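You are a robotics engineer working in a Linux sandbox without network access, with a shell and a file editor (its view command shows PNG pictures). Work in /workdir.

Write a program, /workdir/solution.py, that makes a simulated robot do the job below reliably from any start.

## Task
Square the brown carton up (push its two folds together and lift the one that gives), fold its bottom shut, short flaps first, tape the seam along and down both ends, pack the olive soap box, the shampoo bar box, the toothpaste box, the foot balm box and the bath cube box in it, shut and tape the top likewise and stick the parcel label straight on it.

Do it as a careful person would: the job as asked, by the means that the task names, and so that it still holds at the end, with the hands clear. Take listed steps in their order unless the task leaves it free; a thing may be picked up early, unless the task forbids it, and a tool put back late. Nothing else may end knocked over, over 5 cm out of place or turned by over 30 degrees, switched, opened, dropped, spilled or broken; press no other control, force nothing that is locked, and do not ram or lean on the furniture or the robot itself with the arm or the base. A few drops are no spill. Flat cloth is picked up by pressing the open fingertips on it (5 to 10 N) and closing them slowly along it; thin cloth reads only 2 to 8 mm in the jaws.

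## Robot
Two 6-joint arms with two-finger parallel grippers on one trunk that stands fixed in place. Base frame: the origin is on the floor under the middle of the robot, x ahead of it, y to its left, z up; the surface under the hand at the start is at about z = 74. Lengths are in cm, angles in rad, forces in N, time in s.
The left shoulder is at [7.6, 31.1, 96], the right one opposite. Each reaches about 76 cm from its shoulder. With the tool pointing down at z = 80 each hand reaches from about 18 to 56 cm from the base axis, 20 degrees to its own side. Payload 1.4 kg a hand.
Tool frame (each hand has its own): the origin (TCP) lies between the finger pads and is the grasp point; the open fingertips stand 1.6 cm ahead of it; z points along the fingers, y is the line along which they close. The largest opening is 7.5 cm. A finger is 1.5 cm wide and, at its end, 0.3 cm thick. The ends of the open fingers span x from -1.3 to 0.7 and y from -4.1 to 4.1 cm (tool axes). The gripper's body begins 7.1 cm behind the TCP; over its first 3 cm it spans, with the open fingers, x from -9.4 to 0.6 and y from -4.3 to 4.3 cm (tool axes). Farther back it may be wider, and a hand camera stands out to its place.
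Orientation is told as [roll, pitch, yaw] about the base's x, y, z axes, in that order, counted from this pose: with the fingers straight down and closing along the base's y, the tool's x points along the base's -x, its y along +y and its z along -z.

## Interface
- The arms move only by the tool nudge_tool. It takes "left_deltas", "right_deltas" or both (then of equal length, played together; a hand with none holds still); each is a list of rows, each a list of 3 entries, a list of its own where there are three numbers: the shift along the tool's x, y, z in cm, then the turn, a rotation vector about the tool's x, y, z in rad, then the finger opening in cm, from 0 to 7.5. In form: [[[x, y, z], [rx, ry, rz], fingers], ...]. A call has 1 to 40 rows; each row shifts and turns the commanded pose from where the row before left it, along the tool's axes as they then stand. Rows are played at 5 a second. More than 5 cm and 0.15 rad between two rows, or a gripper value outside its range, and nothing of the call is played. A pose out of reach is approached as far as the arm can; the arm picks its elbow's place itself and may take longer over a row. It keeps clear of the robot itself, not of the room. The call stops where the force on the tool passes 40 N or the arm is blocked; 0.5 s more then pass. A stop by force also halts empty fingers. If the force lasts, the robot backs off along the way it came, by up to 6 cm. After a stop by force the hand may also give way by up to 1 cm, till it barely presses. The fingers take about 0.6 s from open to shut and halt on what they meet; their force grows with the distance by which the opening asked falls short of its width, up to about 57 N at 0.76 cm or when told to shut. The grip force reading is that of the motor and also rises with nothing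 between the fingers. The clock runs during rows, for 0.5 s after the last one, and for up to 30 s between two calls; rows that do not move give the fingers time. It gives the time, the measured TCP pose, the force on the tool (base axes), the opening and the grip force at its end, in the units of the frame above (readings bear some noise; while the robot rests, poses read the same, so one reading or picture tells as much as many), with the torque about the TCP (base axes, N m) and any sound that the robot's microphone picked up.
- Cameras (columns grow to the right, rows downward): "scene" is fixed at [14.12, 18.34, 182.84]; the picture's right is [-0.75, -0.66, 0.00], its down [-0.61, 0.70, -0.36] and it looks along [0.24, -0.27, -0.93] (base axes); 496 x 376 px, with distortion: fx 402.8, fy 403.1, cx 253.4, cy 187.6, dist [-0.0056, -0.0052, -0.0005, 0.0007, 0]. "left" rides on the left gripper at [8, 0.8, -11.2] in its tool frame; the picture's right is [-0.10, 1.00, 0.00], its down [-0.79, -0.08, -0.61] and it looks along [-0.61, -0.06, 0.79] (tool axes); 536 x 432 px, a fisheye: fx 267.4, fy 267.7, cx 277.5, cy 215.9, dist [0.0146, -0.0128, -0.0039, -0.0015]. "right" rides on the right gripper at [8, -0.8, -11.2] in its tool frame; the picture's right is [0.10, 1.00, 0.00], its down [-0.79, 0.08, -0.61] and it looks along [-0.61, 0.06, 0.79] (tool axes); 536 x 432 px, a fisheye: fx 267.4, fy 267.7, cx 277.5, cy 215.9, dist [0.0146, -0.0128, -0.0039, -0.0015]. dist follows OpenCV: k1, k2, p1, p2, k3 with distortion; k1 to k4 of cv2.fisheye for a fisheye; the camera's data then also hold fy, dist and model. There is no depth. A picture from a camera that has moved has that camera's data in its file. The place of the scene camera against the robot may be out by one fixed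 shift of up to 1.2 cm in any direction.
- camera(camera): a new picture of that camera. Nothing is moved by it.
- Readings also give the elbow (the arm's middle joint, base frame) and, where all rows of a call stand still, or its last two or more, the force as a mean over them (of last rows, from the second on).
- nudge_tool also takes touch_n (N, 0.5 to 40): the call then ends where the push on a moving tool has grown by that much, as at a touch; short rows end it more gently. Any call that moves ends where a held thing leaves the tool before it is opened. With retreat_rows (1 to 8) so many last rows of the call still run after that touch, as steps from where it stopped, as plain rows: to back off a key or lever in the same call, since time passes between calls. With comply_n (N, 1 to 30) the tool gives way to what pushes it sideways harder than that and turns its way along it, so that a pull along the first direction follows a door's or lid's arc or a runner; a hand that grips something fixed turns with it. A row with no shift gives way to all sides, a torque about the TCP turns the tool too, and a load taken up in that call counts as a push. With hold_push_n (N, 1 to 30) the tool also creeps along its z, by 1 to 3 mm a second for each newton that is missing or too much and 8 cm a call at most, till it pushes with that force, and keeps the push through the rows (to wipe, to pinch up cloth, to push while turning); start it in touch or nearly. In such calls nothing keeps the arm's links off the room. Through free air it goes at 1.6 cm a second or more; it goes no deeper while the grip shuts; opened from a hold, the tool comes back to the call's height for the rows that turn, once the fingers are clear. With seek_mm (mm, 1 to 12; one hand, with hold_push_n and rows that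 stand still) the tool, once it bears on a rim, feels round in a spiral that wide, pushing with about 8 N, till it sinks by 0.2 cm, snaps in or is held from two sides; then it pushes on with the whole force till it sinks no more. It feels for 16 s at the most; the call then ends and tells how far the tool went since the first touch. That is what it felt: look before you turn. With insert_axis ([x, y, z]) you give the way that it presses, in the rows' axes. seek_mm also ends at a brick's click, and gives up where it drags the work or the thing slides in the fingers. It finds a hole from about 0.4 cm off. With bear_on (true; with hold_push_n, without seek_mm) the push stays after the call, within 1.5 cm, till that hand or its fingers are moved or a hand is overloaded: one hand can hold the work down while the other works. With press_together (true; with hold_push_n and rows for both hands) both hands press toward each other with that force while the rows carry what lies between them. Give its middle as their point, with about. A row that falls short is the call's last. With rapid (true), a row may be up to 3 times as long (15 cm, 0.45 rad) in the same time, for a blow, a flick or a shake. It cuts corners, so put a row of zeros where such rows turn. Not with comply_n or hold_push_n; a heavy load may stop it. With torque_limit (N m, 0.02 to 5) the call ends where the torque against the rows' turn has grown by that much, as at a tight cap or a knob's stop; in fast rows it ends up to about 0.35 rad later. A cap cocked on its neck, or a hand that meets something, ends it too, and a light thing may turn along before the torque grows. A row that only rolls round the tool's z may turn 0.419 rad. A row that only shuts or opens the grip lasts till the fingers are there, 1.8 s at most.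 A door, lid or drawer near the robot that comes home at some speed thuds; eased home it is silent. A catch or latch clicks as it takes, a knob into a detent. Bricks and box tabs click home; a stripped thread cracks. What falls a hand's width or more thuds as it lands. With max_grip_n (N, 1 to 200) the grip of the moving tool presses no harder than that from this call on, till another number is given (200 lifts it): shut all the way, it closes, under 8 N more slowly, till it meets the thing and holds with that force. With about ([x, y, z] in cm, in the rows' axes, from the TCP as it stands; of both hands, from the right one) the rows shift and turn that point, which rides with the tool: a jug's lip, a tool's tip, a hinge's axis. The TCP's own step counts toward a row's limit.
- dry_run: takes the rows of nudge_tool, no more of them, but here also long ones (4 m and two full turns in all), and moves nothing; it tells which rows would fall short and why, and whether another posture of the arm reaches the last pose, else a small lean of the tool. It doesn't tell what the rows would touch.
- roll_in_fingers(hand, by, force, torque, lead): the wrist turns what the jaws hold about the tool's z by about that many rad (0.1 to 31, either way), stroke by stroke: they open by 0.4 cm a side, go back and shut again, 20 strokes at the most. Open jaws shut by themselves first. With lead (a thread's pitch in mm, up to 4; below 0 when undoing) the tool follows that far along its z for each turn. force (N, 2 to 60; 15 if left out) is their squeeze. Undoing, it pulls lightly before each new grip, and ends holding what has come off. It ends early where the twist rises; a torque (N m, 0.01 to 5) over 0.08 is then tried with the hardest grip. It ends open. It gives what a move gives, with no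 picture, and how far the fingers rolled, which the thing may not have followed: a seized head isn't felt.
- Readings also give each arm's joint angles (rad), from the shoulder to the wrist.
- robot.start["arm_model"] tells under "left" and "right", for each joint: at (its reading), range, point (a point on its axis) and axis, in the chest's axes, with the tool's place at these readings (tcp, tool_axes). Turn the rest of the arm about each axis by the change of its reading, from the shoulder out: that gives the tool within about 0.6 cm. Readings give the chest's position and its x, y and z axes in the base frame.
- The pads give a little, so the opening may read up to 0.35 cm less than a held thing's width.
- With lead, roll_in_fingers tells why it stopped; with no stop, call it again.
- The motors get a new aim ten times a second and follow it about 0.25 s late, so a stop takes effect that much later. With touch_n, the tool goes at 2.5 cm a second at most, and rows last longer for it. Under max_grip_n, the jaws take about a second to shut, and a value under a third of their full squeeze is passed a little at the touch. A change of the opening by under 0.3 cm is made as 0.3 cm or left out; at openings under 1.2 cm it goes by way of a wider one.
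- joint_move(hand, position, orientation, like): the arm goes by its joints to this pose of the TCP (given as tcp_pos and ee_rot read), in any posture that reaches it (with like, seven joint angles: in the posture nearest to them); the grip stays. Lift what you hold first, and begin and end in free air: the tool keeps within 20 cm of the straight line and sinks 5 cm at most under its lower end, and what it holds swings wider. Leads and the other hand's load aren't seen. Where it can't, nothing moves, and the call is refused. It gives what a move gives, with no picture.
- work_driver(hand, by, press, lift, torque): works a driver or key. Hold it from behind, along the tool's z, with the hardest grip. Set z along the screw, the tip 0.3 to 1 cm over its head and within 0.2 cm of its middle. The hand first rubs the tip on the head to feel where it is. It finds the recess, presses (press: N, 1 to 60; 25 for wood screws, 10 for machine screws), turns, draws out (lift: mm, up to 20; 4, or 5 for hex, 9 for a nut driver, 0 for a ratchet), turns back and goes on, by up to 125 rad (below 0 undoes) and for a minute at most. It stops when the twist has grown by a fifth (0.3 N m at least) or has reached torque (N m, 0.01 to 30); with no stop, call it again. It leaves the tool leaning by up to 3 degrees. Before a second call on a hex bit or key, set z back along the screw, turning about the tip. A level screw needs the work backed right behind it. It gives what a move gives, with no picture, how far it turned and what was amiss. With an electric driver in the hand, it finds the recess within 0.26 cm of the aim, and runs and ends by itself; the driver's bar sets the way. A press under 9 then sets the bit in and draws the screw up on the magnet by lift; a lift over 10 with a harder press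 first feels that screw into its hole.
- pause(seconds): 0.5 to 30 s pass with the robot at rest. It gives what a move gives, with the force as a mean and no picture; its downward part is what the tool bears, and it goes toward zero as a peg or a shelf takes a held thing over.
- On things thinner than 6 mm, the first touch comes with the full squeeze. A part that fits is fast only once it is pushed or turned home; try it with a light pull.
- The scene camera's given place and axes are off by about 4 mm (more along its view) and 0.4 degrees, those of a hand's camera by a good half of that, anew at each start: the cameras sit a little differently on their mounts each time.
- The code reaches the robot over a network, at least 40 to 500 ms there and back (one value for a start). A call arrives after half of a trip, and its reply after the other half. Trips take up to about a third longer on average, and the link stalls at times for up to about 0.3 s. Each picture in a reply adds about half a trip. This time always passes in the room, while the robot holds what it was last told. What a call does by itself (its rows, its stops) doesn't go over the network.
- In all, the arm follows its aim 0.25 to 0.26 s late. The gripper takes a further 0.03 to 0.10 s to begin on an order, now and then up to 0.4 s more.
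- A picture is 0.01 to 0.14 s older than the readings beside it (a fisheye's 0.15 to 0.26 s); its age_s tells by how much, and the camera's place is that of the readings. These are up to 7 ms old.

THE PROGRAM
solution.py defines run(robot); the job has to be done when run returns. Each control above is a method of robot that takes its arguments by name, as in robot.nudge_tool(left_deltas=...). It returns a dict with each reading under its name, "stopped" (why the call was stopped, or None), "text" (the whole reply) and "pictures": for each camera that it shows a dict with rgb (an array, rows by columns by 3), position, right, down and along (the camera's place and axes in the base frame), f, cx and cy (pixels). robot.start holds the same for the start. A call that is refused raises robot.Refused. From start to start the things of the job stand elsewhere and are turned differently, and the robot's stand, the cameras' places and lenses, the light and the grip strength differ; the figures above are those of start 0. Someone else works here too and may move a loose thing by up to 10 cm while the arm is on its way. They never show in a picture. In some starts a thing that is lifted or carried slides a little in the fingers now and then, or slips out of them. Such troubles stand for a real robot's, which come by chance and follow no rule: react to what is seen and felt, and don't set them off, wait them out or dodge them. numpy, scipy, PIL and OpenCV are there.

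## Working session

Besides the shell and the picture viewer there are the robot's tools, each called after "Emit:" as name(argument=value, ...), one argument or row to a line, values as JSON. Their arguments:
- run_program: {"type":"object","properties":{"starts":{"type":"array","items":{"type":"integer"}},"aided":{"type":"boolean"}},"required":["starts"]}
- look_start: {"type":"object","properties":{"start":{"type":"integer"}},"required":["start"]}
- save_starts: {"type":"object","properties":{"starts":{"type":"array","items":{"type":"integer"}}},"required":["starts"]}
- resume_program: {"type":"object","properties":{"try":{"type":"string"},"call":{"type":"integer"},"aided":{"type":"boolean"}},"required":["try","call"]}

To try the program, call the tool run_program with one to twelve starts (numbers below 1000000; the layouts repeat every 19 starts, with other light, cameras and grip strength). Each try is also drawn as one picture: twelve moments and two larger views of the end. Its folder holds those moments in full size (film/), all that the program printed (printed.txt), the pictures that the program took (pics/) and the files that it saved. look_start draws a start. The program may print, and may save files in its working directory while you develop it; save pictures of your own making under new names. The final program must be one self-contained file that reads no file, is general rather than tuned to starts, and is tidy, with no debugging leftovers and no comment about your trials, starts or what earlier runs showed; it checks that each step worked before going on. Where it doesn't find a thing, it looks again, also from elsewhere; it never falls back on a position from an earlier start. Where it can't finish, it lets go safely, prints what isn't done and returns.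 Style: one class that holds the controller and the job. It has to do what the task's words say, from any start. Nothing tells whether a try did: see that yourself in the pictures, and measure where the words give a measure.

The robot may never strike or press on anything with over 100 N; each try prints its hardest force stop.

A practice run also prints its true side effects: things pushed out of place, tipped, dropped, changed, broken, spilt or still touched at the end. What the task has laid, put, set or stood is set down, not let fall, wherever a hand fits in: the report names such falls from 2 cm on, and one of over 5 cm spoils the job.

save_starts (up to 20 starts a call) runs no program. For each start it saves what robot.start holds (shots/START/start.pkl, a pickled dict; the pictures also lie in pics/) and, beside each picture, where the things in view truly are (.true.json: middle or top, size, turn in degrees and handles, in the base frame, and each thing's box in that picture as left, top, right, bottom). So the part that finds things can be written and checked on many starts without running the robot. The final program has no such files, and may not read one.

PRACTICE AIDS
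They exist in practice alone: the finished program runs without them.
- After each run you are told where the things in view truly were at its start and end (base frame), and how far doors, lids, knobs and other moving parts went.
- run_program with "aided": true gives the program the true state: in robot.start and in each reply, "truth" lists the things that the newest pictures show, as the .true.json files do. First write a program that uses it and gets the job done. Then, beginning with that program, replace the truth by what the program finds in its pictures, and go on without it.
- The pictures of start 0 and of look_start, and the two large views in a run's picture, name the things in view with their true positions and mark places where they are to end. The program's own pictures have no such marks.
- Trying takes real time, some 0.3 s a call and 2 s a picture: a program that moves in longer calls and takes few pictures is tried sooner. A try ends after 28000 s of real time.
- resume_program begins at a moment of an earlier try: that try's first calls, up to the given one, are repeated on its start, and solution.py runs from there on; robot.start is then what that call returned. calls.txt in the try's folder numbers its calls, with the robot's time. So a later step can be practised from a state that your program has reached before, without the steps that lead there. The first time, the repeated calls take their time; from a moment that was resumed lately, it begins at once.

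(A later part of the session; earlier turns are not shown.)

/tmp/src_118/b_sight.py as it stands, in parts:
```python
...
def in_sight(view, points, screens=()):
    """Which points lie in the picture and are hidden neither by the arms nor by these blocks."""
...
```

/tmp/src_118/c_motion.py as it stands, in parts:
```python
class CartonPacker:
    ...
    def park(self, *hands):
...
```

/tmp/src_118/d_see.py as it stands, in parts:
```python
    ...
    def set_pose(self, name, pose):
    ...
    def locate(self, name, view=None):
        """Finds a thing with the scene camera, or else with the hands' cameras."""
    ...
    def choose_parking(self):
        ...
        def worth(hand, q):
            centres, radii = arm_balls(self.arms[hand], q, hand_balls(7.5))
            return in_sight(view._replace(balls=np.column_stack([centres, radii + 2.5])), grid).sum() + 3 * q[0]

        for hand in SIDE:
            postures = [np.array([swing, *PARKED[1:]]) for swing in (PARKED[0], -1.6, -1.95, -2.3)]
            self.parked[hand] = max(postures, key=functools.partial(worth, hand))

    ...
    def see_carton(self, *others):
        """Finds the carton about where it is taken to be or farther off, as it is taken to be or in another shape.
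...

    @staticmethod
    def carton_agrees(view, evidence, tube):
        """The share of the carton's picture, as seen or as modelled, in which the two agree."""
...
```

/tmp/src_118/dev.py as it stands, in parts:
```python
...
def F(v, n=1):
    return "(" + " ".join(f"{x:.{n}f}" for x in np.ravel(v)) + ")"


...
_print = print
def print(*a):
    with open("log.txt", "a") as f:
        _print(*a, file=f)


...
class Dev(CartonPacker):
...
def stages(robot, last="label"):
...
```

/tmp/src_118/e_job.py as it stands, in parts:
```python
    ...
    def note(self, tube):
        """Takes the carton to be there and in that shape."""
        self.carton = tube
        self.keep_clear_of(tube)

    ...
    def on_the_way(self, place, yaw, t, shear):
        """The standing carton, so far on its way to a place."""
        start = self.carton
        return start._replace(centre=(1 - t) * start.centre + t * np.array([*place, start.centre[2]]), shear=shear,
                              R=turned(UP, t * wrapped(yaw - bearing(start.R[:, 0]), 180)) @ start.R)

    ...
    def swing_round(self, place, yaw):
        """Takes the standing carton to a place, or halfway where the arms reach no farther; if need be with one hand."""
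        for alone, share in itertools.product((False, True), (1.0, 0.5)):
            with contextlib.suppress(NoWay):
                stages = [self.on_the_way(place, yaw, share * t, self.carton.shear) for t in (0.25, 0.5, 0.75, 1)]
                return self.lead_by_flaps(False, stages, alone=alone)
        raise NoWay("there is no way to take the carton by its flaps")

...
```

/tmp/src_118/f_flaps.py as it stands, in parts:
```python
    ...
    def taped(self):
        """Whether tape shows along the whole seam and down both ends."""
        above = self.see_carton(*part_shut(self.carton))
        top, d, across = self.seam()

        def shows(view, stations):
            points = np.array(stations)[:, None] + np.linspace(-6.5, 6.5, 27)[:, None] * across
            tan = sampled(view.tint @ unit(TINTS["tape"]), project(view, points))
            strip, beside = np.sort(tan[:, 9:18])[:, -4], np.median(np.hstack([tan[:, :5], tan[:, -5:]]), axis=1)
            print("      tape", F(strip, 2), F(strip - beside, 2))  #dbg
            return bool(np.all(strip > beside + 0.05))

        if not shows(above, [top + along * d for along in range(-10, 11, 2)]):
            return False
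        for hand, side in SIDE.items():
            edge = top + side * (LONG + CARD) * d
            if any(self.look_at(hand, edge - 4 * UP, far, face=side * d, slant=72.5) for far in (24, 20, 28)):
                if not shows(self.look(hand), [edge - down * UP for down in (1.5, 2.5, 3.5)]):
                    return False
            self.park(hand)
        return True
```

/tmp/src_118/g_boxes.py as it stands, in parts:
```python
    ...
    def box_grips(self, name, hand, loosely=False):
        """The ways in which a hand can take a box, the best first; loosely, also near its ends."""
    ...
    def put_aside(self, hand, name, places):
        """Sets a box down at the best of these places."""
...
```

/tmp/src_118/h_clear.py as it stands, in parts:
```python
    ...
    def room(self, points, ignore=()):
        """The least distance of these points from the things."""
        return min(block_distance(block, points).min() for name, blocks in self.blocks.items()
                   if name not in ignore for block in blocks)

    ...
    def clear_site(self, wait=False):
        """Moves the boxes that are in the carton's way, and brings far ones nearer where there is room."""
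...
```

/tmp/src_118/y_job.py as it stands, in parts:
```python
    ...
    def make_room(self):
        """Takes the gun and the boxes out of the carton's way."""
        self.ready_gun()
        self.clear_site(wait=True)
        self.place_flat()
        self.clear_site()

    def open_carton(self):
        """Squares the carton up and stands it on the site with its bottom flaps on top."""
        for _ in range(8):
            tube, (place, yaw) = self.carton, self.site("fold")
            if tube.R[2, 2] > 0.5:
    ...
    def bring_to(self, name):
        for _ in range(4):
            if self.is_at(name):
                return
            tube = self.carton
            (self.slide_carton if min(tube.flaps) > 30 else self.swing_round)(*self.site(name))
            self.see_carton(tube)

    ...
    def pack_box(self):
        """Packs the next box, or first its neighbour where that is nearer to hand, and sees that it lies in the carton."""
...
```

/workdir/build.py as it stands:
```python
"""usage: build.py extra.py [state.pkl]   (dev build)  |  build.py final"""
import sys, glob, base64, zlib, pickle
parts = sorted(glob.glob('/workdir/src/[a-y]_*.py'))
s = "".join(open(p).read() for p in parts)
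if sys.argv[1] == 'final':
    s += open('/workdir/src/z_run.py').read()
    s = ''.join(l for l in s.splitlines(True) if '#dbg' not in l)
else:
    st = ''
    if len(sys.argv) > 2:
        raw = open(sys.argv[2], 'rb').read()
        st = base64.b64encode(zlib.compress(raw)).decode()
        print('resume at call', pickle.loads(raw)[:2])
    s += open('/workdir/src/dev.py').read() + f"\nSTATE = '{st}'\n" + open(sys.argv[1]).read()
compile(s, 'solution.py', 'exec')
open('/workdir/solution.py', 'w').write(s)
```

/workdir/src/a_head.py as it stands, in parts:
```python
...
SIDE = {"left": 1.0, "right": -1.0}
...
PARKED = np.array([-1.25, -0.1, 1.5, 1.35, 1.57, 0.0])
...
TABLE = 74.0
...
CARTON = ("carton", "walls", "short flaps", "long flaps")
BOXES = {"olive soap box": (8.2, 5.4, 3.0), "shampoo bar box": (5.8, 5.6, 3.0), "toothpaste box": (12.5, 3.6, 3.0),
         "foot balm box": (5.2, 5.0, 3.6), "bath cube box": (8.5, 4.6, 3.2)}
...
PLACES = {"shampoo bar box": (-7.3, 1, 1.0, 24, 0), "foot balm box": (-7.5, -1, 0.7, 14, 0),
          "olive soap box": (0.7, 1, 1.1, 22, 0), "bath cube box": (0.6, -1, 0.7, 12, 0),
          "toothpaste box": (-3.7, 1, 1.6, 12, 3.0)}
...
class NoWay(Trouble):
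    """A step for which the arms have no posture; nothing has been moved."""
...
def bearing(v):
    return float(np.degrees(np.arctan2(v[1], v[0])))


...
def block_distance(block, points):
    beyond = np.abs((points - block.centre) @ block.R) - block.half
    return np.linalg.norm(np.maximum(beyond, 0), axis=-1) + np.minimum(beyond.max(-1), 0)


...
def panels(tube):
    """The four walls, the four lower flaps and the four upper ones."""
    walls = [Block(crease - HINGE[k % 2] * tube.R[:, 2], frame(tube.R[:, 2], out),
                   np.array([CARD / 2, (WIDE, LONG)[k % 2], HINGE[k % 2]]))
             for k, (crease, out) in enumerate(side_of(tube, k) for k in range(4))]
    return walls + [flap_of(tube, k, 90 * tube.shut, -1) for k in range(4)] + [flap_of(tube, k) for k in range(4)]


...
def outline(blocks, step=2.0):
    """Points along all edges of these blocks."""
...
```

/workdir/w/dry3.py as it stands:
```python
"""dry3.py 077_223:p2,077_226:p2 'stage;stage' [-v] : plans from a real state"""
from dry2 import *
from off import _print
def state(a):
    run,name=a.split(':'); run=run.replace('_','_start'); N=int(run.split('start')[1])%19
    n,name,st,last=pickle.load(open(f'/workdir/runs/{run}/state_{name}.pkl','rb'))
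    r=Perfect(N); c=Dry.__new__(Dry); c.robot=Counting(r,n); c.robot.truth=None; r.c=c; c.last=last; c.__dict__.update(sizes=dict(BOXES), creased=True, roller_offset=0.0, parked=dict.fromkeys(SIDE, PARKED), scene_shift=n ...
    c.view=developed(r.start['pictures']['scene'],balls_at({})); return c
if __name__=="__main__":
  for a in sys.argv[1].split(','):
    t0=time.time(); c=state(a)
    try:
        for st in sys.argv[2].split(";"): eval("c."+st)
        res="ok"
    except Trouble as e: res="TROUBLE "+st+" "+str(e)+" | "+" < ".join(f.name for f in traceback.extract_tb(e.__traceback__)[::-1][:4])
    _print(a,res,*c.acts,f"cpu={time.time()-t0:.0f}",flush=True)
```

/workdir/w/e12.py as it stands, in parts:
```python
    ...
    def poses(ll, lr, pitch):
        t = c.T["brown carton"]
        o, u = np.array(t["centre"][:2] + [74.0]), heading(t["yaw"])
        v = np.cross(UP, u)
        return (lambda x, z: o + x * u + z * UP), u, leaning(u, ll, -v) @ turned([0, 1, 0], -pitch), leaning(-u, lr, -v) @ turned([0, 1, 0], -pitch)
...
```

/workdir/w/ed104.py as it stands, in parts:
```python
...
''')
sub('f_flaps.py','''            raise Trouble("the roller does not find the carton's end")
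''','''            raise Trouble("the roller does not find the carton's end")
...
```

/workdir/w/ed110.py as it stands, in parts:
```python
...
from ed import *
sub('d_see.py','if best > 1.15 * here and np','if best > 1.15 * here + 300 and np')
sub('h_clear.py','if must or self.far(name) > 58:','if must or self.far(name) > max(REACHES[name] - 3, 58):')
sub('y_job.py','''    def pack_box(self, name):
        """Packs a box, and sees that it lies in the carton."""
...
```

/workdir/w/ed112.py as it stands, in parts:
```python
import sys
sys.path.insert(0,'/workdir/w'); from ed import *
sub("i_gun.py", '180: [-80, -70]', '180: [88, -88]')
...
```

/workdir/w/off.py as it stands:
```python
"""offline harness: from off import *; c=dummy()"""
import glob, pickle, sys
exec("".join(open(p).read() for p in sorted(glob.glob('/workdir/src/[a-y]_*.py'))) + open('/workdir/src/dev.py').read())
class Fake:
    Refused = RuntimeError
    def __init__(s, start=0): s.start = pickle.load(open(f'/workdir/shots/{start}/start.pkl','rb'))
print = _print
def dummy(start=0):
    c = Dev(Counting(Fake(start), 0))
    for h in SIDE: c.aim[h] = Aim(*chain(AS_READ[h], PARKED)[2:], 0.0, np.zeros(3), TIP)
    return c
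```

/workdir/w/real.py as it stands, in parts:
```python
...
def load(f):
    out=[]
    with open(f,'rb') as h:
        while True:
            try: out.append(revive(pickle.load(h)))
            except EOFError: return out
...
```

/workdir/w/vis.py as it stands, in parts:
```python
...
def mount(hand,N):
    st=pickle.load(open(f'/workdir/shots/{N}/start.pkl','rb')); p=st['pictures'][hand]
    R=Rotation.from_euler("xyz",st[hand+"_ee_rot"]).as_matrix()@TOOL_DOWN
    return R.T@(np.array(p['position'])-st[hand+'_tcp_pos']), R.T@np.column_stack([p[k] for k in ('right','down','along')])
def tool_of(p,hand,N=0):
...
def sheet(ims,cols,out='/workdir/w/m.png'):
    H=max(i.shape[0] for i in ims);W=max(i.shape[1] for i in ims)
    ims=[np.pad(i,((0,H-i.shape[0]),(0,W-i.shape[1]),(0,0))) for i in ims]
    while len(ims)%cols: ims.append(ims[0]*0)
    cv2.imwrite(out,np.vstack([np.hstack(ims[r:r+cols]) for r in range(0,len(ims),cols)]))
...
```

```bash
cd /workdir; cat > w/ed113.py <<'EOF'
import sys
sys.path.insert(0,'/workdir/w'); from ed import *
sub("d_see.py", '''grid).sum() + 3 * q[0]

        for hand in SIDE:
            postures = [np.array([swing, *PARKED[1:]]) for swing in (PARKED[0], -1.6, -1.95, -2.3)]
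''', '''grid).sum() + 3 * q[0] - 15 * q[1]

        postures = [PARKED + [-swing, stoop, -0.36 * stoop, 0, 0, 0] for swing in (0, 0.35, 0.7, 1.05) for stoop in (0, 0.55)]
        for hand in SIDE:
''')
sub("f_flaps.py", '''        if not shows(above, [top + along * d for along in range(-10, 11, 2)]):
''', '''        stations = top + np.arange(-10, 11, 2)[:, None] * d
        if not shows(above, stations[in_sight(above, stations)]):
''')
sub("h_clear.py", '''    @staticmethod
    def flat_sweep(pose):''', '''    def make_way(self):
        """Takes the standing carton away from the box that lies nearest to it, till a hand can get at that box."""
        start, yaw = self.carton, bearing(self.carton.R[:, 0])
        name = min(set(BOXES) - set(self.packed), key=lambda name: np.linalg.norm(self.blocks[name][0].centre - start.centre))
        for packed in self.packed:
            self.blocks.pop(packed, None)
        least = min(self.room(outline(panels(start)), CARTON), 1.5) - 0.5

        def cost(place):
            way = [outline(panels(self.on_the_way(place, yaw, t, 90.0))) for t in (0.1, 0.25, 0.5, 0.75, 1)]
            gap = block_distance(self.blocks[name][0], way[-1]).min()
            if gap < 6 or min(self.room(points, CARTON) for points in way) < least or way[-1][:, 0].min() < 19:
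                return np.inf
            self.note(self.on_the_way(place, yaw, 1, 90.0))
            grips = gap < 18 and any(self.box_grips(name, hand, loosely=True) for hand in SIDE)
            self.note(start)
            return np.linalg.norm(place - start.centre[:2]) / 2 - min(gap, 12) - 10 * grips

        for price, place in sorted((cost(place), place) for place in itertools.product(range(30, 51, 5), range(-24, 19, 6))):
            with contextlib.suppress(NoWay):
                if price < np.inf:
                    self.swing_round(place, yaw)
                    return self.see_carton()
        raise NoWay(f"there is no way to reach the {name}")

    @staticmethod
    def flat_sweep(pose):''')
sub("y_job.py", '''        self.clear_site()
        name, *later''', '''        try:
            self.clear_site()
        except NoWay:
            self.make_way()
            self.clear_site()
        name, *later''')
EOF
w/py ed113.py; cat > w/s51.py <<'EOF'
"""a box that has fallen beside the open carton"""
from dry3 import *
from off import _print
rng=np.random.default_rng(int(sys.argv[1])); n=0
while n<int(sys.argv[2]):
    a=rng.choice(["111_385:p1","111_380:p1","111_383:p2","111_388:turn","111_390:p3","111_381:p4"])
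    c=state(a); name=[b for b in PLACES if b not in c.packed][0]
    if a.endswith("turn"): c.bring_to("pack"); c.acts=[]
    pose=np.array([rng.uniform(24,60),rng.uniform(-20,22),rng.uniform(0,180)])
    if n==0 and sys.argv[1]=="1": a="111_385:p1"; c=state(a); name="foot balm box"; pose=np.array([55.3,0.3,127])
    c.set_pose(name,pose); pts=outline(c.blocks[name]); walls=min(block_distance(b,pts).min() for b in c.blocks["walls"])
    inside=np.abs((c.blocks[name][0].centre-c.carton.centre)@c.carton.R)[:2]<[11.5,8]
    if c.room(pts,(name,))<0.1 or walls>6 or inside.all(): continue
    n+=1; t0=time.time(); res="ok"; mw=c.make_way
    def make_way(): c.acts.append("WAY"); mw(); c.acts.append(F(c.carton.centre[:2],0))
    c.make_way=make_way
    for k in range(2):
        try: c.pack_box(); res="ok"; break
        except Trouble as e: res="TROUBLE "+str(e)+" | "+" < ".join(f.name for f in traceback.extract_tb(e.__traceback__)[::-1][:3])
    _print(a,name[:4],F(pose,0),round(walls,1),res,*c.acts,f"cpu={time.time()-t0:.0f}",flush=True)
EOF
(timeout 500 w/py s51.py 1 12 > /tmp/a.txt 2>&1 &  timeout 500 w/py s51.py 2 12 > /tmp/b.txt 2>&1; wait); cut -c1-230 /tmp/a.txt /tmp/b.txt
```

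```text
111_388:turn sham (57 -0 125) 0.8 ok WAY (35 -12) l:sham l:sham cpu=49
111_390:p3 bath (28 -12 159) 5.0 ok [r -1.1 bath cube box in move] pushrbath-39 l:bath l:bath cpu=18
111_385:p1 foot (48 16 116) 5.7 ok l:foot l:foot cpu=6
111_383:p2 oliv (40 17 110) 0.6 ok l:oliv l:oliv cpu=4
111_388:turn sham (30 -12 109) 3.4 ok l:sham l:sham cpu=8
111_380:p1 foot (35 19 141) 2.5 ok l:foot l:foot cpu=8
111_383:p2 oliv (35 -18 70) 3.1 ok r:oliv [r -1.6 olive soap box in move] l:oliv l:oliv cpu=12
111_383:p2 oliv (26 -11 101) 4.3 ok l:oliv l:oliv cpu=4
111_381:p4 toot (52 -17 33) 5.8 ok r:toot [r -1.5 toothpaste box in move] l:toot l:toot cpu=10
111_383:p2 oliv (53 -18 176) 4.5 ok r:oliv [r -1.6 olive soap box in move] l:oliv l:oliv cpu=9
111_390:p3 bath (27 -9 112) 3.5 ok l:bath l:bath cpu=4
111_390:p3 bath (59 5 174) 3.7 ok pdrawbath(-7 8 0) l:bath l:bath cpu=15
```

```bash
cd /workdir; cat /tmp/a.txt | cut -c1-250 | tail -5; echo; cat > w/s52.py <<'EOF'
from dry3 import *
from off import _print
import cProfile, pstats
c=state("111_385:p1"); c.set_pose("foot balm box",[55.3,0.3,127]); t0=time.time()
_print(F(c.carton.centre), bearing(c.carton.R[:,0]), c.room(outline(c.blocks["foot balm box"]),("foot balm box",)))
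for f in ("make_way","swing_round","fetch","drag","push_round"):
    def wrap(f,g):
        def h(*a,**k):
            t=time.time()
            try: return g(*a,**k)
            except Trouble as e: _print("  x",f,e); raise
            finally: _print(f,a,round(time.time()-t),flush=True)
        return h
    setattr(c,f,wrap(f,getattr(c,f)))
try: c.pack_box()
except Trouble as e: _print(e)
_print(*c.acts,time.time()-t0)
EOF
timeout 300 w/py s52.py
```

```text
(40.5 -0.4 79.3) -41.892382399459315 -0.5074162252946195
  x drag there is no way to reach the foot balm box
drag ('foot balm box',) 18
  x push_round there is no way to reach the foot balm box
push_round ('foot balm box',) 9
  x fetch there is no way to reach the foot balm box
fetch ('foot balm box', 68) 30
swing_round ((35, -12), -41.892382399459315) 1
make_way () 4
fetch ('foot balm box', 68) 2
swing_round (array([40.,  0.]), -41) 1
l:foot l:foot 40.94934797286987
```

```bash
cd /workdir; sed -i 's/if n==0 and sys.argv\[1\]=="1".*//; s/walls>6/walls>2/' w/s51.py; (timeout 400 w/py s51.py 3 12 > /tmp/a.txt 2>&1 &  timeout 400 w/py s51.py 4 12 > /tmp/b.txt 2>&1; wait); cut -c1-230 /tmp/a.txt /tmp/b.txt; cat > w/ends.py <<'EOF'
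"""ends.py run : the last scene picture's carton, enlarged, for each try of a run"""
from vis import *
import glob, json
ims=[]
for d in sorted(glob.glob(f'/workdir/runs/{sys.argv[1]}_start*')):
    f=sorted(glob.glob(d+'/pics/*_scene.png'))[-1]; j=json.load(open(f[:-3]+'json')); im=cv2.imread(f)
    o=np.array([40.,-6,82])-j['position']; z=o@j['along']; u,v=j['cx']+j['f']*(o@j['right'])/z, j['cy']+j['f']*(o@j['down'])/z
    r=j['f']*19/z; M=np.array([[165/r,0,165-u*165/r],[0,165/r,165-v*165/r]])
    im=cv2.warpAffine(im,M,(330,330),flags=cv2.INTER_CUBIC); cv2.putText(im,d[-3:],(3,14),0,0.5,(0,255,255),1); ims.append(im)
sheet(ims,4)
EOF
w/py ends.py 118
```

```text
111_388:turn sham (32 15 118) 0.2 ok l:sham l:sham cpu=10
111_383:p2 oliv (35 17 50) 0.4 ok l:oliv l:oliv cpu=4
111_388:turn sham (26 -4 15) 0.3 ok r:sham [r -1.3 shampoo bar box in move] l:sham [l -0.2 robot in move] l:sham cpu=14
111_381:p4 toot (49 -18 122) 0.7 ok r:toot [r -1.6 toothpaste box in move] r:toot r:toot r:toot r:toot r:toot WAY (45 6) r:toot l:toot l:toot cpu=46
111_388:turn sham (38 18 71) 1.4 ok l:sham l:sham cpu=8
111_390:p3 bath (43 17 10) 1.6 ok l:bath l:bath cpu=3
111_385:p1 foot (55 -10 120) 1.8 ok WAY (35 6) r:foot [r -1.9 foot balm box in move] [r -0.8 foot balm box in move] pdrawfoot(3 5 0) [r -0.7 foot balm box in move] pushrfoot-20 pdrawfoot(4 13 0) l:foot l:foot cpu=132
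111_380:p1 foot (55 4 174) 0.8 ok l:foot l:foot cpu=8
111_388:turn sham (32 17 84) 1.5 ok l:sham l:sham cpu=8
111_383:p2 oliv (47 14 28) 1.9 ok pushloliv53 l:oliv l:oliv cpu=13
111_383:p2 oliv (28 -10 109) 2.0 ok l:oliv l:oliv cpu=4
111_380:p1 foot (57 1 149) 0.4 ok WAY (35 -12) l:foot l:foot cpu=45
111_388:turn sham (55 3 162) 0.5 ok WAY (35 -12) l:sham l:sham cpu=53
111_383:p2 oliv (43 14 50) 0.9 ok l:oliv l:oliv cpu=4
111_381:p4 toot (37 21 77) 0.5 ok l:toot l:toot cpu=7
111_383:p2 oliv (38 17 165) 0.7 ok WAY (40 -12) l:oliv l:oliv cpu=17
111_390:p3 bath (25 8 180) 1.1 ok WAY (50 -6) r:bath [r -1.7 bath cube box in move] l:bath l:bath cpu=48
111_385:p1 foot (56 3 121) 1.2 ok pushlfoot-35 l:foot l:foot cpu=47
111_380:p1 foot (49 11 171) 1.9 ok l:foot l:foot cpu=8
111_380:p1 foot (54 -10 167) 1.2 ok [r -1.1 foot balm box in move] pushrfoot20 WAY (35 6) l:foot l:foot cpu=54
111_385:p1 foot (30 -9 179) 1.7 ok l:foot [l 0.4 robot in move] [l 0.2 robot in move] l:foot cpu=7
111_390:p3 bath (44 15 59) 1.1 ok l:bath l:bath cpu=3
111_388:turn sham (55 4 137) 1.8 ok pushlsham-50 l:sham l:sham cpu=40
111_385:p1 foot (59 -2 140) 1.1 ok WAY (35 -12) l:foot l:foot cpu=37
```

View /workdir/w/m.png

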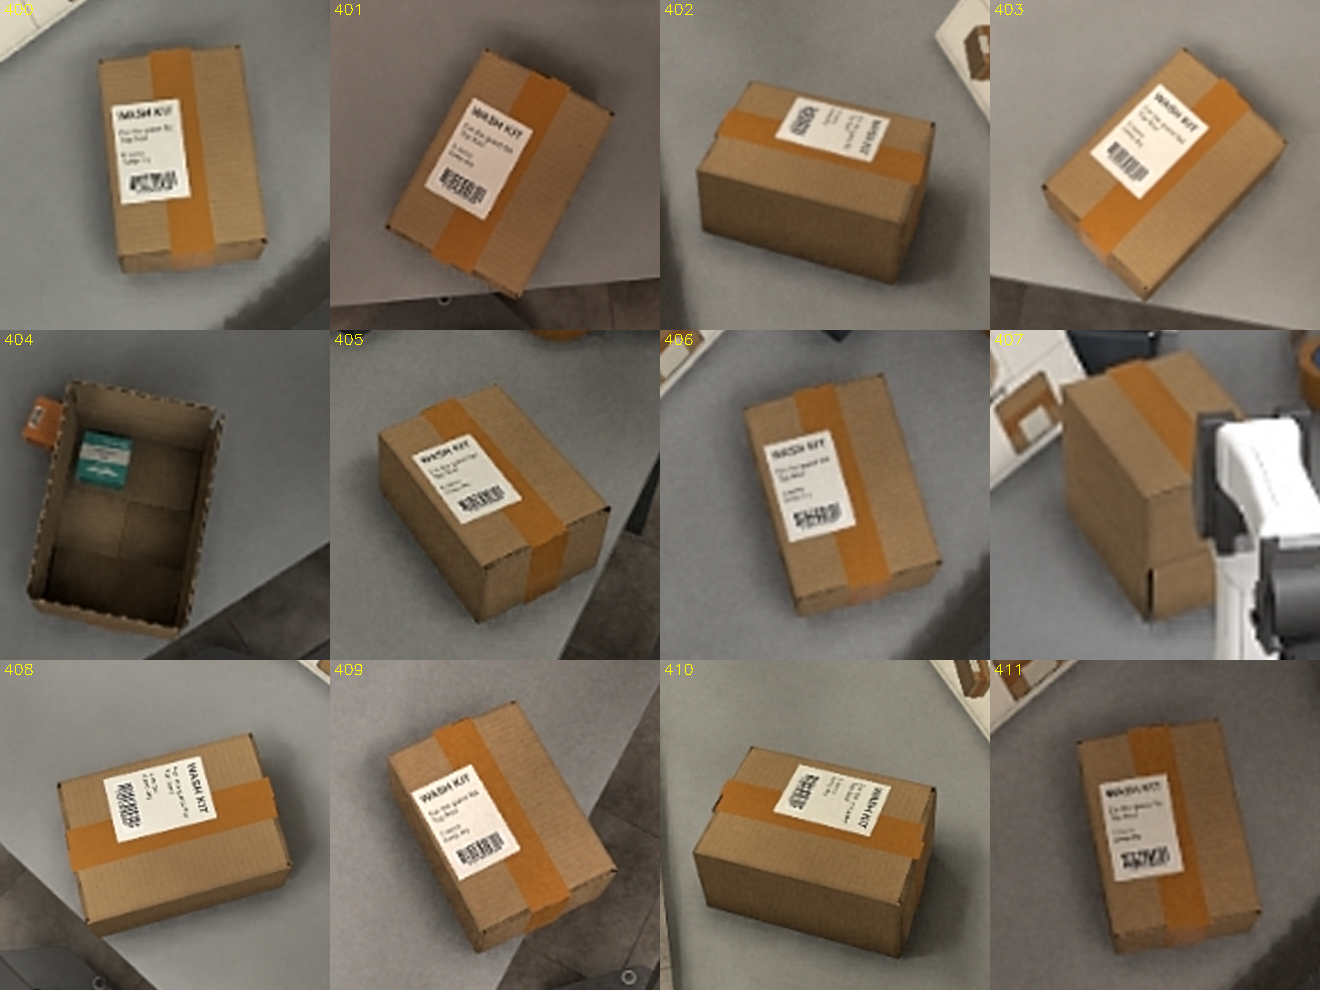

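```bash
cd /workdir; cat w/e42.py; sed -n '/^def make/,$p' src/dev.py
```

```text
def run(robot):
    stages(robot)
def make(robot, cls):
    if STATE:
        n, name, state, last = pickle.loads(zlib.decompress(base64.b64decode(STATE)))
        c = cls.__new__(cls)
        c.robot, c.last = Counting(robot, n), last
        c.__dict__.update(sizes=dict(BOXES), parked=dict.fromkeys(SIDE, PARKED), creased=False, roller_offset=0.0, roller_trim=0.0, scene_shift=np.zeros(3), body_margin=0.0)
        c.__dict__.update(revive(state)); c.blocks.pop('robot', None); c.sizes['gun'] = c.sizes.get('gun') or 0
        return c, name
    return cls(Counting(robot, 0)), None


NAMES = "survey room open fold1 tape1 turn p1 p2 p3 p4 p5 fold2 tape2 gun label".split()


def stages(robot, last="label"):
    c, stage = make(robot, Dev)
    import time
    for name, (_, step) in list(zip(NAMES, c.steps()))[NAMES.index(stage) + 1 if stage else 0:NAMES.index(last) + 1]:
        c.stage = name
        try:
            if not c.attempt(step):
                _print("gave up", name); return c
        except Exception:
            print(traceback.format_exc()); _print("crash", name, c.robot.n); return c
        c.mark(name); print("   cpu", round(time.process_time()))
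    _print("done")
    return c
```

```bash
cd /workdir; P=$(python3 -c "import json;print(json.load(open('runs/118_start404/pics/000_scene.json'))['position'])"); cat > w/e61.py <<EOF

def run(robot):
    if np.linalg.norm(np.array(robot.start["pictures"]["scene"]["position"]) - $P) < 0.5:
        mark = Dev.mark
        def marked(c, name):
            mark(c, name)
            if name == "p1":
                c.blocks.pop("shampoo bar box", None)
                c.swing_round((35, -12), -41); c.see_carton()
                c.put_aside("left", "foot balm box", [(0.0, ((56.0, 0.8, TABLE + 1.5), t)) for t in (-10, 0, -20)]); c.park()
                c.blocks.pop("foot balm box"); c.bring_to("pack"); c.locate("foot balm box"); print("PLACED", F(c.poses["foot balm box"]))
        Dev.mark = marked
    stages(robot)
EOF
python3 build.py w/e61.py
```

```text
(no output)
```

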